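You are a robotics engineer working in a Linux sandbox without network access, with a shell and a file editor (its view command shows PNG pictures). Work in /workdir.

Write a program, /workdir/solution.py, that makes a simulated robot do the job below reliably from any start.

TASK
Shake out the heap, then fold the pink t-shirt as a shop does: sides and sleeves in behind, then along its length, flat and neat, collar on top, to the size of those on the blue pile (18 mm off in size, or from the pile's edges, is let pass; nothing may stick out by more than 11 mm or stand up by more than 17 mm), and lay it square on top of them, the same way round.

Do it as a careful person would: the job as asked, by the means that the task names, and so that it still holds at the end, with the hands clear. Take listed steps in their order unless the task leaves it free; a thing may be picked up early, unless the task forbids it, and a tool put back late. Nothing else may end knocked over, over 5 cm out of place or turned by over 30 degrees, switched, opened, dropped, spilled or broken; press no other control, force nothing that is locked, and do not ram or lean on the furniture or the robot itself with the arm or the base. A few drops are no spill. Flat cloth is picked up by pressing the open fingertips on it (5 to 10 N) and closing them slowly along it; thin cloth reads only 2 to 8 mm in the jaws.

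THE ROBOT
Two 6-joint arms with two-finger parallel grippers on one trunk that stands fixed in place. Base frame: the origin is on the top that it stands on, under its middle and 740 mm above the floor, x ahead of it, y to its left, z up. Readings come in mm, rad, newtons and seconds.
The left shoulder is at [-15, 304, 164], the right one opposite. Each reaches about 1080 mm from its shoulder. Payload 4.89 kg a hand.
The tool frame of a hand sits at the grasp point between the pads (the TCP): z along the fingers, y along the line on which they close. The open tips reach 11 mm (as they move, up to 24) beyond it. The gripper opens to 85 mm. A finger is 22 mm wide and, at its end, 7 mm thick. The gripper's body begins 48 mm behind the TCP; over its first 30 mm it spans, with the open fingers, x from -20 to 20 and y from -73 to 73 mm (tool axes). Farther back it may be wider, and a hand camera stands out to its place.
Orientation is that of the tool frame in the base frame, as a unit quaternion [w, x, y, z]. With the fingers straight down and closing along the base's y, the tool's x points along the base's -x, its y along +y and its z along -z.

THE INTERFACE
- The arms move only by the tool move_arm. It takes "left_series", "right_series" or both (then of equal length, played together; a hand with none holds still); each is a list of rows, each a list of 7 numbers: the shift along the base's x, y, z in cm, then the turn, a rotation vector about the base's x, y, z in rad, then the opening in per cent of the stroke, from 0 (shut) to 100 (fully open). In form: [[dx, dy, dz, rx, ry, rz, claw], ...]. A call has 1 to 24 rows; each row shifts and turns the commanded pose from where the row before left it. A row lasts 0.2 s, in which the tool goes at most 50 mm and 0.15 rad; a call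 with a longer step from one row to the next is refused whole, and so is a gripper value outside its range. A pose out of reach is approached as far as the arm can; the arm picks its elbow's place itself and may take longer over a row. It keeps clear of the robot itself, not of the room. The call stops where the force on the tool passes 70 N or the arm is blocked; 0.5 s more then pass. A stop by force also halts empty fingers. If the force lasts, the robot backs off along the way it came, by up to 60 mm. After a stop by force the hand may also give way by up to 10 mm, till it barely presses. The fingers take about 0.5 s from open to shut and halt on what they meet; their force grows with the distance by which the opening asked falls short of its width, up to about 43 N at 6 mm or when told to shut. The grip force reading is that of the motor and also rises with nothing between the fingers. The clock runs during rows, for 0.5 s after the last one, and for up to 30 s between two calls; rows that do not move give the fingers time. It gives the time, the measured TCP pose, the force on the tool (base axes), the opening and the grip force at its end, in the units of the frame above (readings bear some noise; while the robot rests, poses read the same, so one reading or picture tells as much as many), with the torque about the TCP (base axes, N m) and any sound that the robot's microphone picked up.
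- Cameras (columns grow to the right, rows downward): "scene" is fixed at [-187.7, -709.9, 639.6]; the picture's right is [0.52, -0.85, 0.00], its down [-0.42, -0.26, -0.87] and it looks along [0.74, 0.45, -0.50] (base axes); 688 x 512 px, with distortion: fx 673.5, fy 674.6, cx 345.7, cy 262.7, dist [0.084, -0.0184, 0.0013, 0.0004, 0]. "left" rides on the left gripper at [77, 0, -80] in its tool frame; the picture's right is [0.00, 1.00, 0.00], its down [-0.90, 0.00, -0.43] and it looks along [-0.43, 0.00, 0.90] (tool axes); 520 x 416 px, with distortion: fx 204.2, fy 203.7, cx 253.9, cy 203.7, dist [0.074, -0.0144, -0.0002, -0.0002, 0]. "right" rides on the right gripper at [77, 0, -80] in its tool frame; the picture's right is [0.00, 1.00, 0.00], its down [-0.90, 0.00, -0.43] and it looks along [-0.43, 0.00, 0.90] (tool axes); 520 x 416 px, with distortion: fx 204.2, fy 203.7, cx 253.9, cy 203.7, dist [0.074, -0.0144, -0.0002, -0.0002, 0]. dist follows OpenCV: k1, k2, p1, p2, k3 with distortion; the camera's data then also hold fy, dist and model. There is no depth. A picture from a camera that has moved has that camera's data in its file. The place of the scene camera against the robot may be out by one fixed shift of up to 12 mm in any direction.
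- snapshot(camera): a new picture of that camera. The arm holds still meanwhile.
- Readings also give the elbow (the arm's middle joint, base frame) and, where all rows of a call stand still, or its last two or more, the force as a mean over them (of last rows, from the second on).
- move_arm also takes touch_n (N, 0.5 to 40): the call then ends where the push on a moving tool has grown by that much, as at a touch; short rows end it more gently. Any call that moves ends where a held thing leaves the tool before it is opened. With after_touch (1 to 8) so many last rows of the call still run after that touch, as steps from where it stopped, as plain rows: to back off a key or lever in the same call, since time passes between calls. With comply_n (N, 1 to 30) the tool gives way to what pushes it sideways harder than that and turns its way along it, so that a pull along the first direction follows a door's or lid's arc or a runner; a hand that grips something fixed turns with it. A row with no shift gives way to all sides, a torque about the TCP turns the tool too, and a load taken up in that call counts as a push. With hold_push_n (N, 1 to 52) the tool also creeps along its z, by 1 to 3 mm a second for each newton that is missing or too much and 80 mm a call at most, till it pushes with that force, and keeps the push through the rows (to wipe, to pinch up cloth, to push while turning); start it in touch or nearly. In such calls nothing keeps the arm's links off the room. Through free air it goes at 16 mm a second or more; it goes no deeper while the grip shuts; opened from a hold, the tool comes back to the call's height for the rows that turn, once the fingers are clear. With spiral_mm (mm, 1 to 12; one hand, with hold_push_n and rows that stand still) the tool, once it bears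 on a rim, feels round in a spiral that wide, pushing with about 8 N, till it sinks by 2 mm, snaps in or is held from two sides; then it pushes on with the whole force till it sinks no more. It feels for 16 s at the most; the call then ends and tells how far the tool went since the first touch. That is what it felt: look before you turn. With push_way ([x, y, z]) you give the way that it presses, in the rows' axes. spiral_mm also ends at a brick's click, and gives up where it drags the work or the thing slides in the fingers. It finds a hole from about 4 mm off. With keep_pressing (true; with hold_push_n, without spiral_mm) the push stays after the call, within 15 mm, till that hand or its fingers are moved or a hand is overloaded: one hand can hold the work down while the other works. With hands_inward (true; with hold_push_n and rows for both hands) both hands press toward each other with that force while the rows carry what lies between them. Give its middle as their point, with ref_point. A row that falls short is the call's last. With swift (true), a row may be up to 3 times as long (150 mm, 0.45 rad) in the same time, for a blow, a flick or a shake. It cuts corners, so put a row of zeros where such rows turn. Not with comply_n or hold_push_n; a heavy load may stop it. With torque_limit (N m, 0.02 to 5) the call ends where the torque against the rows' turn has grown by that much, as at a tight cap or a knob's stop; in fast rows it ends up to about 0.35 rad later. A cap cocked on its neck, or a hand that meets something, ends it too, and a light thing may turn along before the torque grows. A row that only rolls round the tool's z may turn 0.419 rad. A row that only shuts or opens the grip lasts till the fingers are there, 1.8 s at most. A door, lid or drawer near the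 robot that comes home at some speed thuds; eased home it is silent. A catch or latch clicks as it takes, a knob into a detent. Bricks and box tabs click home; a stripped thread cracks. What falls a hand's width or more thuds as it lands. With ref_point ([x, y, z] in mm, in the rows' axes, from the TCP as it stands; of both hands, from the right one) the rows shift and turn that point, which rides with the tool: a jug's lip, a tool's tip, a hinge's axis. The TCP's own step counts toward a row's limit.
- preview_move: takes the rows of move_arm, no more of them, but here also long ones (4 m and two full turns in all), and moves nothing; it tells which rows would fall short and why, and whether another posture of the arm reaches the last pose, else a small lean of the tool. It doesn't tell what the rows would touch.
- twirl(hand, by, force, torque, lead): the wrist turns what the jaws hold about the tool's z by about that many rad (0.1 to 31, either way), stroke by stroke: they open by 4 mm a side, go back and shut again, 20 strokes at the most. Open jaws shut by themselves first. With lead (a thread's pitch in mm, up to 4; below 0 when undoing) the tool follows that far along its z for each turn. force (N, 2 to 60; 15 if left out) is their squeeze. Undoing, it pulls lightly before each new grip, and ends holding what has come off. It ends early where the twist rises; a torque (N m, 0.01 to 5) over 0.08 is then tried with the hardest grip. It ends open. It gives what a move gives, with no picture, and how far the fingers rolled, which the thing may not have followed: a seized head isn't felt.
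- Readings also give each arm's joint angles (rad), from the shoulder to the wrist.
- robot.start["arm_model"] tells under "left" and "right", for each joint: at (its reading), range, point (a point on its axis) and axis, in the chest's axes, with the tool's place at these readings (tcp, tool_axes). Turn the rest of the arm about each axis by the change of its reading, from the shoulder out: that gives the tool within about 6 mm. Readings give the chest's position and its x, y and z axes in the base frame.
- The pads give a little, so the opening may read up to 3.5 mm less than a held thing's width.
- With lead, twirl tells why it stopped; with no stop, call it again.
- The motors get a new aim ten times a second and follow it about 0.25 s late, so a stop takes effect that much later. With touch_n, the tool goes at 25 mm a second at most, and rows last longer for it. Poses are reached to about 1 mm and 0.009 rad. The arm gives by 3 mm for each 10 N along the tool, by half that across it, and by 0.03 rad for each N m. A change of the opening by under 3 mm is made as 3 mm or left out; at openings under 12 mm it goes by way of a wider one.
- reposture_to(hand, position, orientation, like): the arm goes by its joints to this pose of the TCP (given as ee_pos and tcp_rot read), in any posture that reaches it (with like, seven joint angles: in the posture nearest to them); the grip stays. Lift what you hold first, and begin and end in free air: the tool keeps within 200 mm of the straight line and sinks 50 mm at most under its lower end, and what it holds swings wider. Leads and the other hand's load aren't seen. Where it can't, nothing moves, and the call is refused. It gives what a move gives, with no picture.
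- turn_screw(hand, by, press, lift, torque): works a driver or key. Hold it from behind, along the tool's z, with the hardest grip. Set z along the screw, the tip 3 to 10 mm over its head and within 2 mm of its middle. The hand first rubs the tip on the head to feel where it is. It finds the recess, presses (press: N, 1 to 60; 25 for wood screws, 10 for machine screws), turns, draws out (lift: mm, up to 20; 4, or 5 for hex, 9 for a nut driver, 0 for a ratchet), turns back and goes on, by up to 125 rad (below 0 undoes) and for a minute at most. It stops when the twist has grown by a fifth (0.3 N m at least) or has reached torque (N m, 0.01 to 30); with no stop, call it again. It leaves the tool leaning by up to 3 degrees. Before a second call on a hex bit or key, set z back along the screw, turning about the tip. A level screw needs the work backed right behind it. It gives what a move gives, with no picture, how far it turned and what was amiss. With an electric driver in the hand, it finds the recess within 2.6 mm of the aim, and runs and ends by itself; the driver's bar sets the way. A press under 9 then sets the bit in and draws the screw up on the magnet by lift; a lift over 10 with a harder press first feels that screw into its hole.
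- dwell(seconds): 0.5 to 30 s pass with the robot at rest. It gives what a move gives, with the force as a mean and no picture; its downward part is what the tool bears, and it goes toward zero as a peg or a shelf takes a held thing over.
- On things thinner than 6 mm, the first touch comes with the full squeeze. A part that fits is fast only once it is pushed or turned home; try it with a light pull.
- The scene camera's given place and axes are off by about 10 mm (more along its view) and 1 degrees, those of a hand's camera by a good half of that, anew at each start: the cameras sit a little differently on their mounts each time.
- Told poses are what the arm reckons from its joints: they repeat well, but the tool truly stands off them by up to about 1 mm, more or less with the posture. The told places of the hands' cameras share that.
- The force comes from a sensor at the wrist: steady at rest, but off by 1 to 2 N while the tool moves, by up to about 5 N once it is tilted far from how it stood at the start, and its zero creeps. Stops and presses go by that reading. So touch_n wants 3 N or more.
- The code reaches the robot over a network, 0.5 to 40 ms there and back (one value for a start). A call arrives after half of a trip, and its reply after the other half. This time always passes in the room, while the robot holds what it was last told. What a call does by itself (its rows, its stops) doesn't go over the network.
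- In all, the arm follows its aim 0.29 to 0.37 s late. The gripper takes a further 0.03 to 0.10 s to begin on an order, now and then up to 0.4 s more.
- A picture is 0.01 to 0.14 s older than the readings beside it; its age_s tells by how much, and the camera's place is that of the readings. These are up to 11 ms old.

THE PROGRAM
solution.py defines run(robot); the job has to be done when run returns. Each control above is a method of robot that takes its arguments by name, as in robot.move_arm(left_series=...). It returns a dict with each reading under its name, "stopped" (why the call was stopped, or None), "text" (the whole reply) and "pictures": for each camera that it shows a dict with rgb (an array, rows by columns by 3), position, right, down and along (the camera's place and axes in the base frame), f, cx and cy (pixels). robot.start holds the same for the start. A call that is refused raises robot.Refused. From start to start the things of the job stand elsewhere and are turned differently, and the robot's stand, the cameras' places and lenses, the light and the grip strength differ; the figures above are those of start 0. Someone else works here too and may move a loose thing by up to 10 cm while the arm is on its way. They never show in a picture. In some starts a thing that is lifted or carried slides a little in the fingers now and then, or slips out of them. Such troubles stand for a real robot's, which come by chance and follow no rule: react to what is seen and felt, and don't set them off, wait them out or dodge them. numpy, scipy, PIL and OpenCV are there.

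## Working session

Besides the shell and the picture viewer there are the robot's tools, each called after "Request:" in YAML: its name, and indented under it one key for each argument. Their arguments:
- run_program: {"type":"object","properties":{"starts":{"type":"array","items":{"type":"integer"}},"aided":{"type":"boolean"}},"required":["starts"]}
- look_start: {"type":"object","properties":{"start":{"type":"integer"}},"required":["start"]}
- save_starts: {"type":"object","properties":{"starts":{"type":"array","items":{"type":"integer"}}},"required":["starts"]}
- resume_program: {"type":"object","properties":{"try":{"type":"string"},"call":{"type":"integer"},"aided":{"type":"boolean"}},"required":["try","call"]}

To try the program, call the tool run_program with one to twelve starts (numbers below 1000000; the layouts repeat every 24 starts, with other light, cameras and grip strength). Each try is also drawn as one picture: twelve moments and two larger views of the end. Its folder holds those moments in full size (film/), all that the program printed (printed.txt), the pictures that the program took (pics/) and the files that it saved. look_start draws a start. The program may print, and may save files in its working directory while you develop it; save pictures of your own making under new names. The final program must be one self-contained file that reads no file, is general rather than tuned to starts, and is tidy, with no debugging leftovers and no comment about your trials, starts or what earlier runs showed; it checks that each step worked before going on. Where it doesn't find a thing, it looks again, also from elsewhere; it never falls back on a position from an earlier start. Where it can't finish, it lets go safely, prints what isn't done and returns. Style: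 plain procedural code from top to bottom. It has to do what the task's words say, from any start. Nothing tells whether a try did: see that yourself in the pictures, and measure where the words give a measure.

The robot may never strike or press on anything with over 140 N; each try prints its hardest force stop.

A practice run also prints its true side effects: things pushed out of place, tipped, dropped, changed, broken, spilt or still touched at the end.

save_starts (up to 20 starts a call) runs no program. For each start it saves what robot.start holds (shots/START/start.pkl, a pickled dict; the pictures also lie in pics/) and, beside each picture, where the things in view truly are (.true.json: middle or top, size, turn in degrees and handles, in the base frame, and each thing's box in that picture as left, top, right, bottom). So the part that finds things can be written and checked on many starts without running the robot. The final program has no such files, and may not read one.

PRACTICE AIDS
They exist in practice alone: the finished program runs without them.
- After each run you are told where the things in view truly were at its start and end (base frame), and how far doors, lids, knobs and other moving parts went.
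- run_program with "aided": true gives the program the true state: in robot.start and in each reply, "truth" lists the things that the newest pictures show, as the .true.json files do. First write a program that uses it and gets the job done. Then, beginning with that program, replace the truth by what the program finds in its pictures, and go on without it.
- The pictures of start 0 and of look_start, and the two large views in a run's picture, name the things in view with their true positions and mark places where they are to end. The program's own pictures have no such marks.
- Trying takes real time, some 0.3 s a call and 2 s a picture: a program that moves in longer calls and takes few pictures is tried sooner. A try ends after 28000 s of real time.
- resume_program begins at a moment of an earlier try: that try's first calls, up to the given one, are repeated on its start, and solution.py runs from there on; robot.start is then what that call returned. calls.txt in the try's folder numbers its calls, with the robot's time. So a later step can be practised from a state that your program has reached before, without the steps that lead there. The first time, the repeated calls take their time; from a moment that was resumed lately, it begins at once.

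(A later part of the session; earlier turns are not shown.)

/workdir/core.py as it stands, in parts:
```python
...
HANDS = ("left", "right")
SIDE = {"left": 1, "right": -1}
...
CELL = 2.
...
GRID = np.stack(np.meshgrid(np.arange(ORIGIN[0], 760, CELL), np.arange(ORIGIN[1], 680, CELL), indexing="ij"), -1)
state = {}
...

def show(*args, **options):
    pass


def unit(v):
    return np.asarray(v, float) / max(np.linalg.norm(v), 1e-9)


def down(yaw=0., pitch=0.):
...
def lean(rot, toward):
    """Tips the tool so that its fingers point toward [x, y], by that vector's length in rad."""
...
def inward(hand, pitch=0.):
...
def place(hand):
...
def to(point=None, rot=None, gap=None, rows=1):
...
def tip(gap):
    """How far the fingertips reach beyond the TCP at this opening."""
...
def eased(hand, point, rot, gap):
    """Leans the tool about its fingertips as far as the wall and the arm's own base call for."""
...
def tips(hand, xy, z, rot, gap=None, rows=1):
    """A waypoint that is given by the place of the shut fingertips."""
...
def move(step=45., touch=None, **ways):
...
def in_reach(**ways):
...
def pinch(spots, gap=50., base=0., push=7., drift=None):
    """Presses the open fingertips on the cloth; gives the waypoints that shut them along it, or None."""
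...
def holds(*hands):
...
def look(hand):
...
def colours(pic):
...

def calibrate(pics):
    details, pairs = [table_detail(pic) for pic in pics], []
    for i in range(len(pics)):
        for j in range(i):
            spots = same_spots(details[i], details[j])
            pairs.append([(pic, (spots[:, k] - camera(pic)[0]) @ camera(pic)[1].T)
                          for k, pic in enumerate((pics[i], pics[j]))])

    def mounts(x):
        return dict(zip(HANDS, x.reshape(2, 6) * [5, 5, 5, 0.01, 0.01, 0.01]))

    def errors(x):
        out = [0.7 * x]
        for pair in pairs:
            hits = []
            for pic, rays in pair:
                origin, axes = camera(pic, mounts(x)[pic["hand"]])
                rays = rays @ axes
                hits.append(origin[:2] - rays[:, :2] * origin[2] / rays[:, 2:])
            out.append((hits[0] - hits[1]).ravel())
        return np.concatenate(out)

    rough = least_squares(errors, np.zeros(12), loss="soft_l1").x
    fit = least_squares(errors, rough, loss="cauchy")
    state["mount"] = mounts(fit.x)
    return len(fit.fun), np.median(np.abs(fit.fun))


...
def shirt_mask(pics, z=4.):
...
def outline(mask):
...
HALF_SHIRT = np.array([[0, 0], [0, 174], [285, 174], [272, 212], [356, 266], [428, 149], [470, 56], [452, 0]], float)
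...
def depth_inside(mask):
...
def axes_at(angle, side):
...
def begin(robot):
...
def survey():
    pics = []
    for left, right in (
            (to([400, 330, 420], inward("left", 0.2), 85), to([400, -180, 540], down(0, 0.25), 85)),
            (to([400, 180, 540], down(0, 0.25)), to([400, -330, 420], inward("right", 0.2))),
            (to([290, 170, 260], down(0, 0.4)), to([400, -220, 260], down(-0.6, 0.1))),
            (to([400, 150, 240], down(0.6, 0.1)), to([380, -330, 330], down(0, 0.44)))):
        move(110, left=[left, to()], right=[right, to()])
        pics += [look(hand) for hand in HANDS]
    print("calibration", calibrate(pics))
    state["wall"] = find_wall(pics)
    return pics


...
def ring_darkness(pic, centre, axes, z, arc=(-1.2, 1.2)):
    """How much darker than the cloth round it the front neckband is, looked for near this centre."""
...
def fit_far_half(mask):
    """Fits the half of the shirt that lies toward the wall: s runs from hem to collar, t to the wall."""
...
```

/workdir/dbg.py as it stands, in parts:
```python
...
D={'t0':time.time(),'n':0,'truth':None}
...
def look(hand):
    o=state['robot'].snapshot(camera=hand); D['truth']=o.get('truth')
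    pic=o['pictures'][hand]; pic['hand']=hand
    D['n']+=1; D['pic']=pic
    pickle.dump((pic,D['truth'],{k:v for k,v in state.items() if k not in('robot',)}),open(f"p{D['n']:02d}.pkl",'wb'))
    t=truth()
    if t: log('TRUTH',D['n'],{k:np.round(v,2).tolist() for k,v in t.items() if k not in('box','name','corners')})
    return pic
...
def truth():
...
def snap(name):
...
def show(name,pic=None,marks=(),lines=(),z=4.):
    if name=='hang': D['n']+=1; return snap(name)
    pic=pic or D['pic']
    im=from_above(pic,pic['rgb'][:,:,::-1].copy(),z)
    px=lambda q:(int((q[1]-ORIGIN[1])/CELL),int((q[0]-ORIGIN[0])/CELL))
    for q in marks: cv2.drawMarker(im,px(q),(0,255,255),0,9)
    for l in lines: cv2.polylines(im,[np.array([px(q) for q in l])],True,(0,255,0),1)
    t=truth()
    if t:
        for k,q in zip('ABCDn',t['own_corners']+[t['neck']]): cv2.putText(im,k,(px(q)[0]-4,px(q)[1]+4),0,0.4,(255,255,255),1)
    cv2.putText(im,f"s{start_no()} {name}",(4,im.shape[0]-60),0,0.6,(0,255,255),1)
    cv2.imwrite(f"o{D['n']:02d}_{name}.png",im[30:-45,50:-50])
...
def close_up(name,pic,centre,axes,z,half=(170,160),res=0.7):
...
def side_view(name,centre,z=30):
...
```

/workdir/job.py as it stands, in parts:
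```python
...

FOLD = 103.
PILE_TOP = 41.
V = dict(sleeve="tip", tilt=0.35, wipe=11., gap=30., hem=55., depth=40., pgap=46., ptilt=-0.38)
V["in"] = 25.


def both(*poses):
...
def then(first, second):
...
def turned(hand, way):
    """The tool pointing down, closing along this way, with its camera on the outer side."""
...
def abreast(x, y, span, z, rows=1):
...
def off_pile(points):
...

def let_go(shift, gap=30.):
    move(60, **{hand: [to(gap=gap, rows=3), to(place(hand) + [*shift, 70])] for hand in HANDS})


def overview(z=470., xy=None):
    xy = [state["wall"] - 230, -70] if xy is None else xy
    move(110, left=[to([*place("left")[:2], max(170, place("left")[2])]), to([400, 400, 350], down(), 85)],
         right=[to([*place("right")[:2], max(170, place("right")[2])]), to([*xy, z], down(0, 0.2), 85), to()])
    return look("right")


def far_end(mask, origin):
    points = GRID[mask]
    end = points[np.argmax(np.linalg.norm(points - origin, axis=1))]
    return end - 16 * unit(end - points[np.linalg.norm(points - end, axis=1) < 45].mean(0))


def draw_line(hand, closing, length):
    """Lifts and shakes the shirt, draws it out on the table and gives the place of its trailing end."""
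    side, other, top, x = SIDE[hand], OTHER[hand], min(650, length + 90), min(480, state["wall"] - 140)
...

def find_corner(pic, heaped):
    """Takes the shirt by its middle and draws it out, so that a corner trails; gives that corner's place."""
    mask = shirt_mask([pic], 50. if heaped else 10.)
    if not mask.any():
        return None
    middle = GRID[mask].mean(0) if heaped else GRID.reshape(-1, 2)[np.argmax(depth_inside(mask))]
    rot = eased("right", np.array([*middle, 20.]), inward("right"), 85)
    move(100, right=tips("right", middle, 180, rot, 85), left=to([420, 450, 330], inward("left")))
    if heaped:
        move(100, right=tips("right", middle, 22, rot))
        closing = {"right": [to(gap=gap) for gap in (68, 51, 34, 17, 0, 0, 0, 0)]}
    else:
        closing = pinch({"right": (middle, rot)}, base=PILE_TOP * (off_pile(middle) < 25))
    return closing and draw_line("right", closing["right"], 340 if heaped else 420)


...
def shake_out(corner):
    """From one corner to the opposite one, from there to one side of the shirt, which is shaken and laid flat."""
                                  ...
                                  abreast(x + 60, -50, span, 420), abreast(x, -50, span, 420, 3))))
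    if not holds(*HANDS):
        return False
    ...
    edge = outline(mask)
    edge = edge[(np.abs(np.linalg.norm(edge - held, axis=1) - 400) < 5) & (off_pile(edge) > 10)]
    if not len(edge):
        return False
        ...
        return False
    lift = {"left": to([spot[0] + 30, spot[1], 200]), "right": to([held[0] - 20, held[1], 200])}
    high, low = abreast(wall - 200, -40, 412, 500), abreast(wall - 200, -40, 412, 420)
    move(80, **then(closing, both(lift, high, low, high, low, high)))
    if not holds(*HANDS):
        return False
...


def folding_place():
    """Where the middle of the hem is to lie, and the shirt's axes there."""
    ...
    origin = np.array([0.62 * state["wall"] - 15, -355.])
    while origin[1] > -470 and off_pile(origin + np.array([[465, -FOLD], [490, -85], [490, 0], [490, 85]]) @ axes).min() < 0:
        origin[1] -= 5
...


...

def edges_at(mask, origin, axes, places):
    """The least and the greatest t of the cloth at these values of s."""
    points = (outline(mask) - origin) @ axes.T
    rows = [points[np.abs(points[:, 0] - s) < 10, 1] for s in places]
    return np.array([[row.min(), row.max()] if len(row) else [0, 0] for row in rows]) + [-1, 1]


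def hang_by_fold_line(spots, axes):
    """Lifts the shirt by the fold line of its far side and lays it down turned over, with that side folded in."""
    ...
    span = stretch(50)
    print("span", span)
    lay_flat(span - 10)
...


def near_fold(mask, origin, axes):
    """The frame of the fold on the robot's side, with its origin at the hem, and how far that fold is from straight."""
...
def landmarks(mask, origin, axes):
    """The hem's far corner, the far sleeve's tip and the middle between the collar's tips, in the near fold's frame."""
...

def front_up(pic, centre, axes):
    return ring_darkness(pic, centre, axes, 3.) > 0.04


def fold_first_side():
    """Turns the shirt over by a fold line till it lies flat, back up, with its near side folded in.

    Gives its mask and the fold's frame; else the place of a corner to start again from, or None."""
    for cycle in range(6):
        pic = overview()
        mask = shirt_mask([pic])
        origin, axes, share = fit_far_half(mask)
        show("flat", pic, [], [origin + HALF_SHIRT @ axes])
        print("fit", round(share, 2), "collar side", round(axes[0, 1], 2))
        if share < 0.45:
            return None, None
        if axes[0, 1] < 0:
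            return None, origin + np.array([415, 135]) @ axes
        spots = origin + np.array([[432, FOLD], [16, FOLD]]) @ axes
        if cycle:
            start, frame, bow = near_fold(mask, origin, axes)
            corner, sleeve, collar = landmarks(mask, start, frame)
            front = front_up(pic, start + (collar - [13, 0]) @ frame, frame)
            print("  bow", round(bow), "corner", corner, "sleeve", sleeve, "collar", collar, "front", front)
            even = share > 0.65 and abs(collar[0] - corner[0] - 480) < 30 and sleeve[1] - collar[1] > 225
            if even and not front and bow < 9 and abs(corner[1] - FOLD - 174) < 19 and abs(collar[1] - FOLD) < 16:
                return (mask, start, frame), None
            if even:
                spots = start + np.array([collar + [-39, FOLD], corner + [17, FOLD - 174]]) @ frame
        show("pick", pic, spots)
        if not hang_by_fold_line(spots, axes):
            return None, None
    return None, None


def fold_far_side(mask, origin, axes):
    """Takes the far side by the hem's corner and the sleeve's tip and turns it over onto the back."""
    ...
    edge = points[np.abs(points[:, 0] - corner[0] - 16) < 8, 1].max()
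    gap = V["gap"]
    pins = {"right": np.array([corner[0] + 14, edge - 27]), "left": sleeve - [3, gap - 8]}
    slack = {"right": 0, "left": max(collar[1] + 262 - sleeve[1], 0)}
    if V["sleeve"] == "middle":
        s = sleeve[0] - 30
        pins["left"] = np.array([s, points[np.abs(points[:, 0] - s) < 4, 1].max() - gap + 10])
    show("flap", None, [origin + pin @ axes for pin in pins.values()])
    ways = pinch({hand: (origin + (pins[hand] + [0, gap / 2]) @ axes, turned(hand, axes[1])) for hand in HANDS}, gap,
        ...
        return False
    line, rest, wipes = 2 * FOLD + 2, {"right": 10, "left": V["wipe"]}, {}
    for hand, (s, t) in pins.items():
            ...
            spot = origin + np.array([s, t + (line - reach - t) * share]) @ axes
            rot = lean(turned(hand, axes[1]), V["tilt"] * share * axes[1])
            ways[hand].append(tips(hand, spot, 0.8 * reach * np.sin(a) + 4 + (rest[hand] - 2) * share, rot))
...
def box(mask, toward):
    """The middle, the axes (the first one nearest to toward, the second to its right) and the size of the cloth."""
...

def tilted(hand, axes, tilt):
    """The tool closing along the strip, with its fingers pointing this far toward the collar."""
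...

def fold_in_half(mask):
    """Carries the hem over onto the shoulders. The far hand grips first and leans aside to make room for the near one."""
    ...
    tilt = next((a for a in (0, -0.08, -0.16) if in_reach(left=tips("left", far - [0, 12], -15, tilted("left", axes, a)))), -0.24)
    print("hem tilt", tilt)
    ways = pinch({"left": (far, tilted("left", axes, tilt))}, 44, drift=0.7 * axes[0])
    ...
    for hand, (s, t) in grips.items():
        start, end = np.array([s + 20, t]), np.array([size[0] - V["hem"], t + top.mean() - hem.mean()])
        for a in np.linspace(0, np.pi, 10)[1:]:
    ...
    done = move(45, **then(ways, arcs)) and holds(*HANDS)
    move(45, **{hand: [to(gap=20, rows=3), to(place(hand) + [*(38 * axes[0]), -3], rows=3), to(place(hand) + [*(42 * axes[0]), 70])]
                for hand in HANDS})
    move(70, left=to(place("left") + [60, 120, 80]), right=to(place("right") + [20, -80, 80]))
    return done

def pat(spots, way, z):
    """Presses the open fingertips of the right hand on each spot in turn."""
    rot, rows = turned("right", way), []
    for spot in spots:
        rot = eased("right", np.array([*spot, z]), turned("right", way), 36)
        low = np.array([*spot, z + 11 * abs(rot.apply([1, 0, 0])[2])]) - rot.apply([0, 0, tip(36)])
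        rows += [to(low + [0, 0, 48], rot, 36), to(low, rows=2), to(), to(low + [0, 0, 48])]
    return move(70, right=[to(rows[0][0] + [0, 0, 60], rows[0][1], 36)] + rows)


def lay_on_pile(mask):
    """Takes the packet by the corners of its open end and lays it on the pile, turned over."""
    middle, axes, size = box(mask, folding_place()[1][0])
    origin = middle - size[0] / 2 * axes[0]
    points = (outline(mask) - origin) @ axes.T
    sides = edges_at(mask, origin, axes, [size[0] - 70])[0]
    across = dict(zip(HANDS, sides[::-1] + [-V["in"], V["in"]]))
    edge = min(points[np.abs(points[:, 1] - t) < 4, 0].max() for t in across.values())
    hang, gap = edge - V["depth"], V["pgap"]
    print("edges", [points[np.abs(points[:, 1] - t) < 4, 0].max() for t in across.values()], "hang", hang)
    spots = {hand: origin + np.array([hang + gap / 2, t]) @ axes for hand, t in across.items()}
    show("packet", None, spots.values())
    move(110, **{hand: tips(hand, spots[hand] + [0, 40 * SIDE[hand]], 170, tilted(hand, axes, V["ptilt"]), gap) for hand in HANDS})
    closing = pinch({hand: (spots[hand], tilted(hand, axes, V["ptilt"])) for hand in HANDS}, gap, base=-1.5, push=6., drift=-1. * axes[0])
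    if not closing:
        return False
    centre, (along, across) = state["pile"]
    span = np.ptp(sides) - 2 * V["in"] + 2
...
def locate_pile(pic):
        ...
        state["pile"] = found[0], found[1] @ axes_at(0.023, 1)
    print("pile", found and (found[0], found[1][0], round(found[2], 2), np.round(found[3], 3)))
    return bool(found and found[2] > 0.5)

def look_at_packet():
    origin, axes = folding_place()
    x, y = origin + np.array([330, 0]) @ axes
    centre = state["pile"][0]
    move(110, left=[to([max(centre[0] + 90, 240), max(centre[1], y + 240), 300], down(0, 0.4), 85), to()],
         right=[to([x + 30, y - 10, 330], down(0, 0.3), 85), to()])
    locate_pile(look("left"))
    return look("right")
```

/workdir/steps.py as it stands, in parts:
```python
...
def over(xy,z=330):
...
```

View /workdir/tmp/m.png

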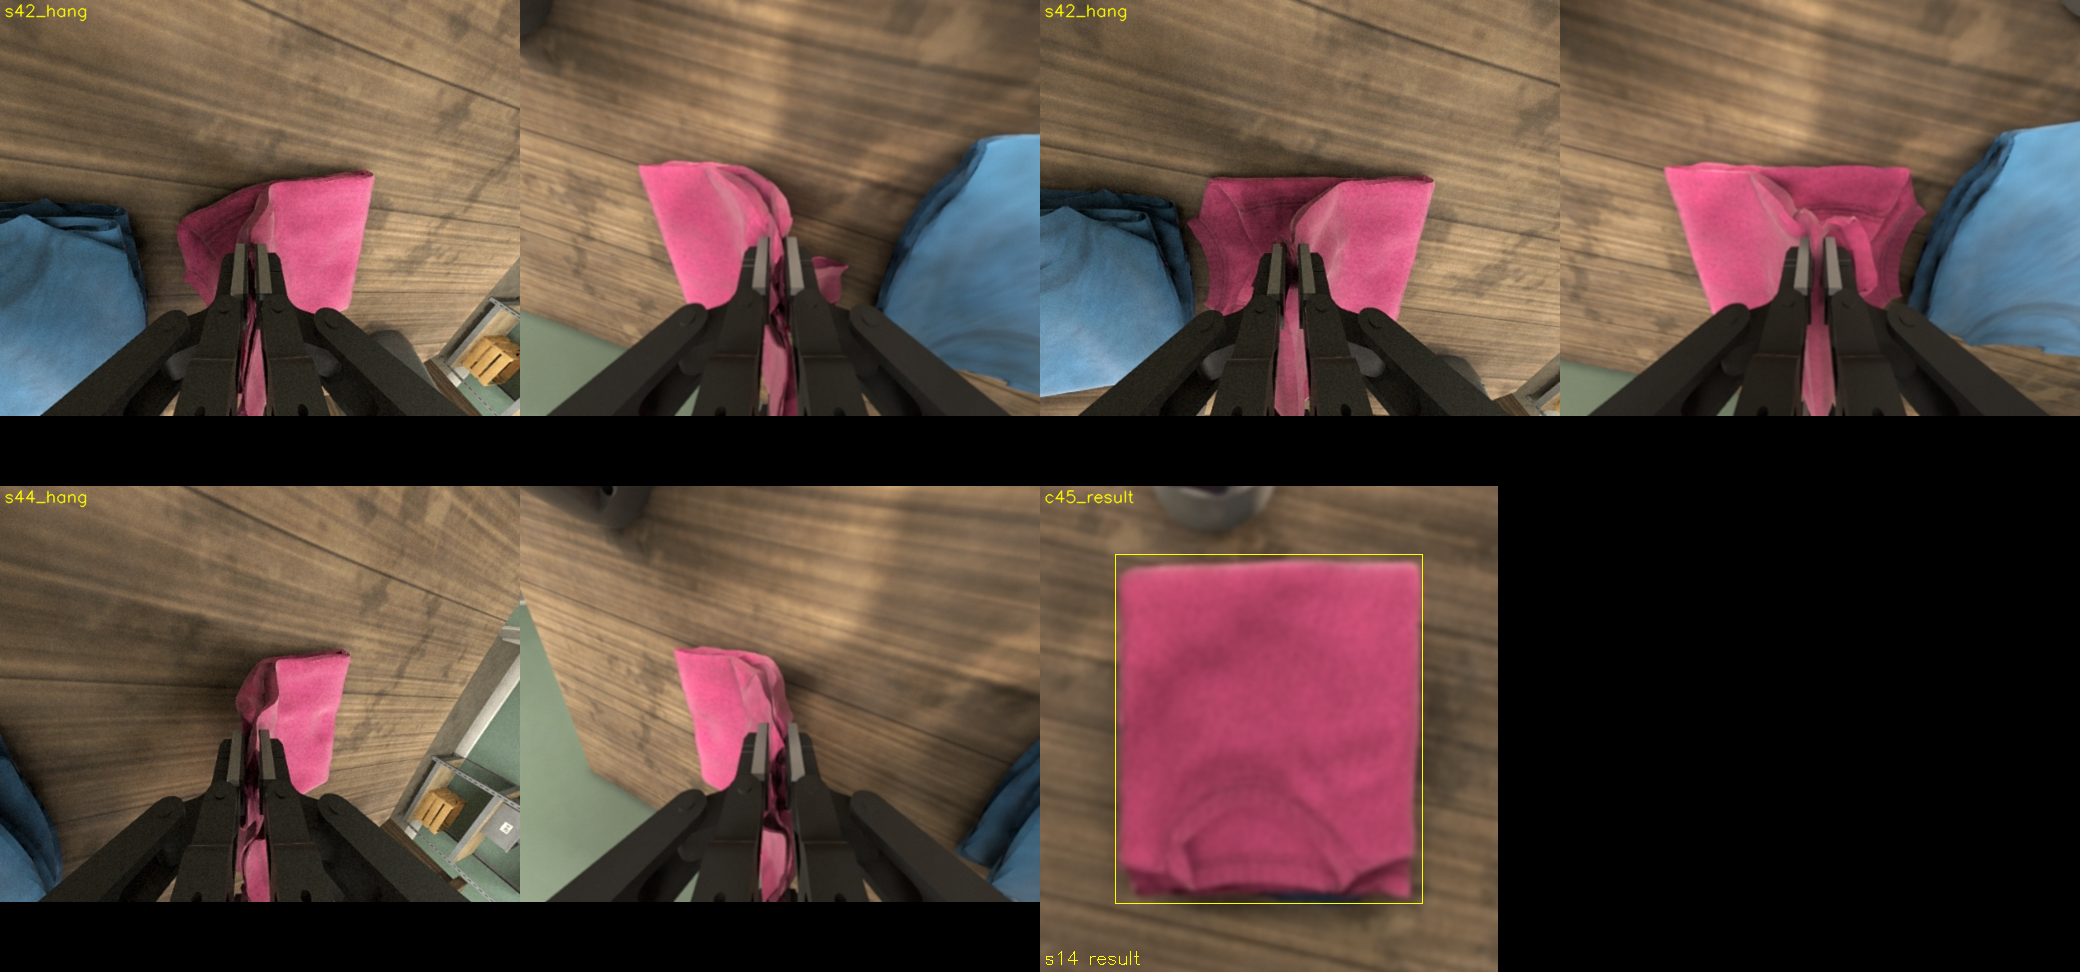

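```bash
cd /workdir; cp job.py tmp/job_v5.py; cp core.py tmp/core_v5.py
python3 - <<'EOF'
import re
c=open('core.py').read()
c=c.replace('''def show(*args, **options):
    pass
''','''def show(*args, **options):
    pass


def say(*args):
    print(round(state["reply"]["time"]), *args)
''')
c=c.replace('''    print("calibration", calibrate(pics))
''','''    calibrate(pics)
''')
c=c.replace('''    return len(fit.fun), np.median(np.abs(fit.fun))
''','')
open('core.py','w').write(c)

j=open('job.py').read()
def sub(name,new):
    global j
    m=re.search(r'^def '+name+r'\(.*?(?=^def |\Z)',j,re.S|re.M)
    assert m,name
    j=j[:m.start()]+(new.strip('\n')+'\n\n\n' if new else '')+j[m.end():]
j=j.replace('''V = dict(sleeve="tip", tilt=0.35, wipe=11., gap=30., hem=55., depth=40., pgap=46., ptilt=-0.38)
V["in"] = 25.
''','''PILE_SIZE = np.array([244., 215.])
''')
sub('let_go','''
def let_go(shift, gap=30.):
    move(60, **{hand: [to(gap=gap, rows=3), to(place(hand) + [*shift, 70])] for hand in HANDS})


def put_down():
    """Lowers whatever the hands still hold onto the free part of the table, and opens them."""
    if any(state["gap"][hand] < 1 and holds(hand) and place(hand)[2] > 70 for hand in HANDS):
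        span = np.clip(np.linalg.norm(place("left") - place("right")), 190, 420)
        height = np.clip(max(place(hand)[2] for hand in HANDS), 200, 420)
        move(60, **both(*(abreast(state["wall"] - 200, -120, span, z) for z in (height, 60))))
    let_go([0, 0], 50)


def look_down(hand, xy, height):
    """The waypoint from which the hand's camera looks straight down from this place."""
    rot = down(0, 0.44)
    return to(np.array([*xy, height]) - rot.apply([77, 0, -80]), rot, 85)
''')
sub('find_corner','''
def find_corner(spot):
    """Draws the shirt out by this spot, or else by its middle, so that a corner trails; gives that corner's place."""
    heaped, length = state["heaped"], 560
    if spot is None:
        mask = find_shirt(50. if heaped else 10.)
        if mask is None:
            return None
        spot, length = (GRID[mask].mean(0), 340) if heaped else (GRID.reshape(-1, 2)[np.argmax(depth_inside(mask))], 420)
    rot = eased("right", np.array([*spot, 20.]), inward("right"), 85)
    move(100, right=tips("right", spot, 180, rot, 85), left=to([420, 560, 330], inward("left")))
    if heaped:
        move(100, right=tips("right", spot, 22, rot))
        closing = {"right": [to(gap=gap) for gap in (68, 51, 34, 17, 0, 0, 0, 0)]}
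    else:
        closing = pinch({"right": (spot, rot)}, base=PILE_TOP * (off_pile(spot) < 25))
    state["heaped"] = False
    return closing and draw_line("right", closing["right"], length)
''')
j=j.replace('''def far_end(''','''def find_shirt(z):
    """Looks for the shirt from one place after another; gives its mask, or None."""
    for xy in ([state["wall"] - 230, -240], [state["wall"] - 230, 60], [330, -450]):
        mask = shirt_mask([overview(430., xy)], z)
        if mask.sum() * CELL ** 2 > 15000:
            return mask
    return None


def far_end(''')
j=j.replace('''    edge = edge[(np.abs(np.linalg.norm(edge - held, axis=1) - 400) < 5) & (off_pile(edge) > 10)]
''','''    edge = edge[(np.abs(np.linalg.norm(edge - held, axis=1) - 400) < 5) & (off_pile(edge) > 10) & (edge[:, 1] > held[1] + 120)]
''')
j=j.replace('''    lift = {"left": to([spot[0] + 30, spot[1], 200]), "right": to([held[0] - 20, held[1], 200])}
    high, low = abreast(wall - 200, -40, 412, 500), abreast(wall - 200, -40, 412, 420)
    move(80, **then(closing, both(lift, high, low, high, low, high)))
''','''    lift = {"left": to([spot[0] + 30, spot[1], 200]), "right": to([held[0] - 30, held[1] + 20, 50])}
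    steep = [{"left": tips("left", [wall - 200, 30], z + 365, inward("left", -0.7)),
              "right": tips("right", [wall - 200, -140], z, inward("right", -0.5))} for z in (70, 280, 190, 280, 190)]
    high, low = abreast(wall - 200, -40, 412, 500), abreast(wall - 200, -40, 412, 420)
    move(80, **then(closing, both(lift, *steep, high, low, high)))
''')
j=j.replace("np.array([[465, -FOLD], [490, -85], [490, 0], [490, 85]])","np.array([[480, -FOLD], [505, -80], [505, 0], [505, 80]])")
j=j.replace('print("span", span)','say("span", span)').replace('print("hem tilt", tilt)','say("hem tilt", tilt)')
sub('front_up','''
def front_up(centre, axes):
    """Looks closely at the collar, which has its middle here."""
    move(110, right=[look_down("right", centre, 190), to()])
    pic = look("right")
    return face(pic, centre, axes)


def face(pic, centre, axes):
    return ring_darkness(pic, centre, axes, 3.) > 0.04
''')
sub('fold_first_side','''
def fold_first_side():
    """Turns the shirt over by a fold line till it lies flat, back up, with its near side folded in.

    Gives its mask and the fold's frame; else a corner of the hem to start again from, if one is known."""
    for cycle in range(7):
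        mask = shirt_mask([overview()])
        origin, axes, share = fit_far_half(mask)
        show("flat", None, [], [origin + HALF_SHIRT @ axes])
        say("fit", round(share, 2), "collar side", round(axes[0, 1], 2))
        if share < 0.62:
            return None, None
        if axes[0, 1] < 0:
            return None, origin + np.array([20, 150]) @ axes
        base, frame, lines = origin, axes, (FOLD, FOLD)
        if cycle:
            start, along, bow = near_fold(mask, origin, axes)
            corner, sleeve, collar = landmarks(mask, start, along)
            say("  bow", round(bow), "corner", corner, "sleeve", sleeve, "collar", collar)
            if abs(collar[0] - corner[0] - 480) < 30 and sleeve[1] - collar[1] > 225:
                neat = bow < 9 and abs(corner[1] - FOLD - 174) < 19 and abs(collar[1] - FOLD) < 16
                if neat and not front_up(start + (collar - [13, 0]) @ along, along):
                    return (mask, start, along), None
                base, frame, lines = start, along, (collar[1] + FOLD, corner[1] + FOLD - 174)
        ends = [ends_at(mask, base, frame, t) for t in lines]
        spots = base + np.array([[ends[0][1] - 18, lines[0]], [ends[1][0] + 15, lines[1]]]) @ frame
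        show("pick", None, spots)
        if not hang_by_fold_line(spots, axes):
            break
    return None, None
''')
j=j.replace('''def hang_by_fold_line(''','''def ends_at(mask, origin, axes, t, half=4):
    """The least and the greatest s of the cloth at this value of t."""
    return edges_at(mask, origin, axes[::-1], [t], half)[0]


def hang_by_fold_line(''')
j=j.replace("def edges_at(mask, origin, axes, places):","def edges_at(mask, origin, axes, places, half=10):").replace("np.abs(points[:, 0] - s) < 10, 1] for s in places","np.abs(points[:, 0] - s) < half, 1] for s in places")
j=j.replace('''    gap = V["gap"]
''','''    gap = 30
''').replace('''    if V["sleeve"] == "middle":
        s = sleeve[0] - 30
        pins["left"] = np.array([s, points[np.abs(points[:, 0] - s) < 4, 1].max() - gap + 10])
''','').replace('V["wipe"]','11').replace('V["tilt"]','0.35').replace('V["hem"]','55')
j=j.replace('''    move(45, **{hand: [to(gap=20, rows=3), to(place(hand) + [*(38 * axes[0]), -3], rows=3), to(place(hand) + [*(42 * axes[0]), 70])]
                for hand in HANDS})
''','''    wipe = np.clip(min(off_pile(place(hand)[:2]) for hand in HANDS) - 28, 12, 38)
    move(45, **{hand: [to(gap=20, rows=3), to(place(hand) + [*(wipe * axes[0]), -3], rows=3),
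                       to(place(hand) + [*((wipe + 4) * axes[0]), 70])] for hand in HANDS})
''')
j=j.replace('''def tilted(''','''def look_at_strip(origin, axes):
    """Gives the shirt's mask if it lies as an even strip of the right width."""
    mask = shirt_mask([overview(400., origin + np.array([235, FOLD]) @ axes)], 8.)
    middle, axes, size = box(mask, axes[0])
    edges = edges_at(mask, middle, axes, np.linspace(35 - size[0] / 2, size[0] / 2 - 65, 9))
    show("strip", None, middle, axes, 8)
    say("strip", size, edges[:, 0], np.ptp(edges, axis=1))
    even = np.ptp(edges, axis=0).max() < 22 and np.abs(np.ptp(edges[4:], axis=1).max() - PILE_SIZE[1] + 3) < 16
    return mask if even and 450 < size[0] < 520 else None


def tilted(''')
sub('pat','''
def pat(spots, way, z):
    """Presses the open fingertips of the right hand on each of these spots that it can reach."""
    rows = []
    for spot in spots:
        rot = eased("right", np.array([*spot, z]), turned("right", way), 36)
        low = np.array([*spot, z + 11 * abs(rot.apply([1, 0, 0])[2])]) - rot.apply([0, 0, tip(36)])
        if in_reach(right=[to(low + [0, 0, 110], rot), to(low)]):
            rows += [to(low + [0, 0, 48], rot, 36), to(low, rows=2), to(), to(low + [0, 0, 48])]
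    say("pats", len(rows) // 4)
    if rows:
        move(70, right=[to(rows[0][0] + [0, 0, 60], rows[0][1], 36), *rows, to(rows[-1][0] + [0, 0, 80])])


def press_packet(mask):
    """Draws the packet away from the pile, if the hands need room there, and presses it flat."""
    middle, axes, size = box(mask, folding_place()[1][0])
    short = 44 - off_pile(middle + np.array([[size[0] / 2 - 20, t] for t in (-80, 80)]) @ axes).min()
    say("short", round(short))
    ways = short > 0 and pinch({"right": (middle - (size[0] / 2 - 10) * axes[0], tilted("right", axes, 0.25))}, 40, -1., drift=axes[0])
    if ways:
        grip, far = ways["right"][-1][0], short + 25
        move(45, right=ways["right"] + [to(grip + [*(-10 * axes[0]), 4]), to(grip + [*(-far * axes[0]), 4], rows=5),
                                        to(gap=24, rows=3), to(grip + [*(-(far + 15) * axes[0]), 70])])
        middle = middle - (far - 15) * axes[0]
    pat([middle + np.array([s, t]) @ axes for s in (14 - size[0] / 2, 50 - size[0] / 2, 20) for t in (-72, 0, 72)], axes[1], 0.)
''')
sub('lay_on_pile','''
def shoulder_dropped(hand):
    """Whether cloth shows well beyond the fingers, on the side of the packet's open end."""
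    pic = look(hand)
    rows, columns = np.nonzero(colours(pic)["pink"] > 0.15)
    out, below = SIDE[hand] * (pic["cx"] - columns) / pic["f"], (rows - pic["cy"]) / pic["f"]
    say("  beyond", hand, [int(np.sum((out > a) & (out < 0.7) & (np.abs(below) < 0.55))) for a in (0.1, 0.16, 0.22, 0.28)])
    return np.sum((out > 0.22) & (out < 0.7) & (np.abs(below) < 0.55)) > 60


def take_packet(mask):
    """Scoops up the corners of the packet's open end; gives its axes and the length that hangs from the hands."""
    middle, axes, size = box(mask, folding_place()[1][0])
    origin, gap = middle - size[0] / 2 * axes[0], 46
    sides = edges_at(mask, origin, axes, [size[0] - 70])[0]
    across = dict(zip(HANDS, sides[::-1] + [-25, 25]))
    hang = min(ends_at(mask, origin, axes, t)[1] for t in across.values()) - 41
    say("hang", round(hang), "sides", sides)
    spots = {hand: (origin + np.array([hang + gap / 2, t]) @ axes, tilted(hand, axes, -0.38)) for hand, t in across.items()}
    move(110, **{hand: tips(hand, xy + [0, 40 * SIDE[hand]], 170, rot, gap) for hand, (xy, rot) in spots.items()})
    closing = pinch(spots, gap, -1.5, 6., -axes[0])
    if not closing:
        return None

    def lifted(*steps):
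        return both(*({hand: to(closing[hand][-1][0] + [*(-back * axes[0]), up]) for hand in HANDS} for back, up in steps))

    move(45, **closing)
    move(45, **lifted((10, 50), (40, 95)))
    dropped = [shoulder_dropped(hand) for hand in HANDS]
    show("hang")
    if any(dropped) or not holds(*HANDS):
        move(45, **lifted((10, 50), (-12, 14)))
        move(45, **{hand: [to(gap=24, rows=3), to(place(hand) + [*(35 * axes[0]), 0], rows=3), to(place(hand) + [*(40 * axes[0]), 90])]
                    for hand in HANDS})
        return None
    move(45, **lifted((90, 150), (170, PILE_TOP + hang)))
    return axes, hang, np.ptp(sides) - 48


def lay_on_pile(axes, hang, span):
    """Carries the hanging packet to the pile's far end and lays it down toward the collar's end, turned over."""
    centre, (along, _) = state["pile"]
    first, last = np.arctan2(*-axes[0][::-1]), np.arctan2(*along[::-1])
    start = np.mean([place(hand) + state["aim"][hand][1].apply([0, 0, tip(0)]) for hand in HANDS], 0)[:2]
    out, high = centre + 190 * along, PILE_TOP + hang + 30

    def pose(xy, z, angle=last, leans=np.zeros((2, 2)), rows=1):
        frame, poses = axes_at(angle, 1), {}
        for hand, toward in zip(HANDS, leans):
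            rot = lean(turned(hand, frame[0]), toward @ frame)
            poses[hand] = to(np.array([*(xy + SIDE[hand] * span / 2 * frame[1]), z]) - rot.apply([0, 0, tip(0)]), rot, rows=rows)
        return poses

    if not move(45, **both(*(pose(start + (out - start) * share, high, first + (last - first) * min(1.3 * share, 1))
                             for share in np.linspace(0, 1, 8)[1:]))) or not holds(*HANDS):
        return False
    end, final = hang - 116, np.array([[-0.7, 0], [-0.7, 0]])
    for left in np.arange(0, 0.8, 0.15):
        leans = np.array([[-0.6, left], [-0.7, max(left - 0.15, 0)]])
        ways = both(pose(centre + 40 * along, high, last, leans), pose(centre - 120 * along, high, last, leans),
                    pose(centre - 120 * along, high - 36, last, leans, 4), pose(centre - 44 * along, high - 100, last, leans),
                    pose(centre + (end - 40) * along, PILE_TOP + 50, last, (leans + final) / 2),
                    pose(centre + end * along, PILE_TOP + 18, last, final, 3))
        if in_reach(**ways):
            break
    say("lay leans", round(left, 2))
    if not move(35, **ways) or not holds(*HANDS):
        return False
    move(45, **{hand: [to(gap=26, rows=3), to(place(hand) + [*(55 * along), 3], rows=4), to(place(hand) + [*(70 * along), 90])]
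                for hand in HANDS})
    return True
''')
j=j.replace('''    print("pile", found and''','''    say("pile", found and''')
sub('look_at_packet','''
def look_at_packet():
    """Looks at the pile again and at the packet; gives the packet's mask if its size and shape are right."""
    origin, axes = folding_place()
    x, y = origin + np.array([330, 0]) @ axes
    centre = state["pile"][0]
    move(110, left=[to([max(centre[0] + 90, 240), max(centre[1], y + 240), 300], down(0, 0.4), 85), to()],
         right=[to([x + 30, y - 10, 330], down(0, 0.3), 85), to()])
    locate_pile(look("left"))
    mask = shirt_mask([look("right")], 12.)
    middle, axes, size = box(mask, axes[0])
    filled = mask.sum() * CELL ** 2 / size.prod()
    show("packet", None, middle, axes, 12)
    say("packet", size, round(filled, 2))
    return mask if np.all(np.abs(size - PILE_SIZE - [10, 0]) < 22) and filled > 0.83 else None


def look_at_result():
    """Looks down on the pile; gives by how much the shirt's edges miss the pile's, and how far cloth sticks out."""
    centre, axes = state["pile"]
    raised = {hand: to([*place(hand)[:2], max(place(hand)[2], 200)]) for hand in HANDS}
    move(110, left=[raised["left"], to([state["wall"] - 170, 520, 330], down(), 85), to([330, 780, 380], down(0.7))],
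         right=[raised["right"], to(), look_down("right", [max(centre[0] + 60, 180), centre[1] - 20], 435), to()])
    pic = look("right")
    mask = shirt_mask([pic], PILE_TOP + 15)
    show("result", None, centre, axes, PILE_TOP + 15)
    if not mask.any():
        return np.inf, np.inf
    points = (outline(mask) - centre) @ axes.T
    low, high = points.min(0) - 1 + PILE_SIZE / 2, points.max(0) + 1 - PILE_SIZE / 2
    middle, own, size = box(mask, axes[0])
    sides = [*edges_at(mask, middle, own, np.arange(-90, 91, 10), 5).T, edges_at(mask, middle, own[::-1], np.arange(-80, 81, 10), 5)[:, 0]]
    out = max(np.abs(side).max() - np.median(np.abs(side)) for side in sides)
    say("result low", low, "high", high, "size", size, "angle", np.degrees(np.arcsin(own[0] @ axes[1])).round(1), "out", round(out, 1))
    return np.abs([low, high, size - PILE_SIZE]).max(), out


def fold_and_stack(mask, origin, axes):
    """From the flat shirt with one side folded in to the packet on the pile; gives the step that failed, or None."""
    fold_far_side(mask, origin, axes)
    mask = look_at_strip(origin, axes)
    if mask is None:
        return "folding in the second side"
    mask = look_at_packet() if fold_in_half(mask) else None
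    if mask is None:
        return "folding it along its length"
    press_packet(mask)
    for _ in range(3):
        mask = look_at_packet()
        held = mask is not None and take_packet(mask)
        if held or mask is None:
            break
    if not held:
        return "picking up the folded shirt"
    if not lay_on_pile(*held) or look_at_result()[0] > 25:
        return "laying it on the pile"
    centre, axes = state["pile"]
    pat([centre + np.array([s, t]) @ axes for s in (-95, -35, 30, 90) for t in (-72, 0, 72)], -axes[1], PILE_TOP)
    miss, out = look_at_result()
    return None if miss < 16 and out < 10 else "laying it square and neat on the pile"


def run(robot):
    begin(robot)
    pics = survey()
    if not any(locate_pile(pics[k]) for k in (4, 2, 6, 0, 1)):
        print("Not done: the blue pile was not found.")
        return
    state["heaped"], spot, undone = True, None, "shaking out the shirt"
    while undone and state["reply"]["time"] < PATIENCE:
        corner, flat, spot = find_corner(spot), None, None
        if corner is not None and shake_out(corner):
            flat, spot = fold_first_side()
        undone = fold_and_stack(*flat) if flat else "shaking out the shirt"
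        say("UNDONE", undone)
        if undone:
            put_down()
    print(f"Not done: {undone} failed." if undone else "Done.")
''')
j=j.replace('FOLD = 103.','PATIENCE = 900.\nFOLD = 103.')
open('job.py','w').write(j.rstrip('\n')+'\n')

d=open('dbg.py').read()
d=d.replace('''    if name=='hang': D['n']+=1; return snap(name)
    pic=pic or D['pic']
''','''    if name=='hang':
        return cv2.imwrite(f"s{D['n']:02d}_hang.png",np.hstack([p['rgb'][:,:,::-1] for p in (D['prev'],D['pic'])]))
    pic=pic or D['pic']
    if name in('strip','packet','result'):
        if truth(): print('   top',truth()['top_z'])
        return close_up(name,pic,marks,lines[::-1],z,(140,270)) if name=='strip' else close_up(name,pic,marks,lines,z)
''').replace("D['n']+=1; D['pic']=pic","D['n']+=1; D['prev']=D.get('pic'); D['pic']=pic")
open('dbg.py','w').write(d)
EOF
cat > solution.py <<'EOF'
import sys
sys.path.insert(0,'/workdir')
from dbg import *
from job import *
import job
def true_face(pic,centre,axes):
    t=truth()
    if not t: print('no truth'); return False
    C,D_=np.array(t['own_corners'])[2:,:2]; f=bool((C-D_)@axes[1]>0)
    close_up('front' if f else 'back',pic,centre,axes,3,(100,100),0.7)
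    pickle.dump((centre,axes,f),open(f"face{D['n']:02d}.pkl",'wb'))
    print('  ring',round(float(ring_darkness(pic,centre,axes,3.)),3),f); return f
job.face=true_face
job.PATIENCE=120
def run(robot):
    job.run(robot)
    side_view('side',state['pile'][0])
EOF
python3 -c "
import solution, job, core
print(core.down(0,0.44).apply([77,0,-80]))"; python3 -m pyflakes job.py 2>/dev/null | grep -v "may be undefined" | head; sed -n '/^def fold_in_half/,/^def pat/p' job.py | head -5
```

```text
[-35.6   0.  105.2]
def fold_in_half(mask):
    """Carries the hem over onto the shoulders. The far hand grips first and leans aside to make room for the near one."""
    middle, axes, size = box(mask, folding_place()[1][0])
    origin = middle - size[0] / 2 * axes[0]
    points = (outline(mask) - origin) @ axes.T
```

```bash
cd /workdir; python3 - <<'EOF'
from core import *
for f in ['runs/029_start14/s42_hang.png','runs/030_start14/s42_hang.png','runs/034_start14/s44_hang.png']:
    im=cv2.imread(f)[:,:,::-1]
    for hand,p in zip(HANDS,(im[:,:520],im[:,520:])):
        rows,columns=np.nonzero(colours({'rgb':p})['pink']>0.15)
        out,below=SIDE[hand]*(256-columns)/204,(rows-204)/204
        print(f,hand,[int(np.sum((out > a) & (out < 0.7) & (np.abs(below) < 0.55))) for a in (0.1, 0.16, 0.22, 0.28)])
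EOF
```

```text
runs/029_start14/s42_hang.png left [4259, 3547, 2554, 1310]
runs/029_start14/s42_hang.png right [1092, 1092, 894, 330]
runs/030_start14/s42_hang.png left [8676, 7784, 6611, 4924]
runs/030_start14/s42_hang.png right [9023, 8001, 6611, 4810]
runs/034_start14/s44_hang.png left [0, 0, 0, 0]
runs/034_start14/s44_hang.png right [0, 0, 0, 0]
```

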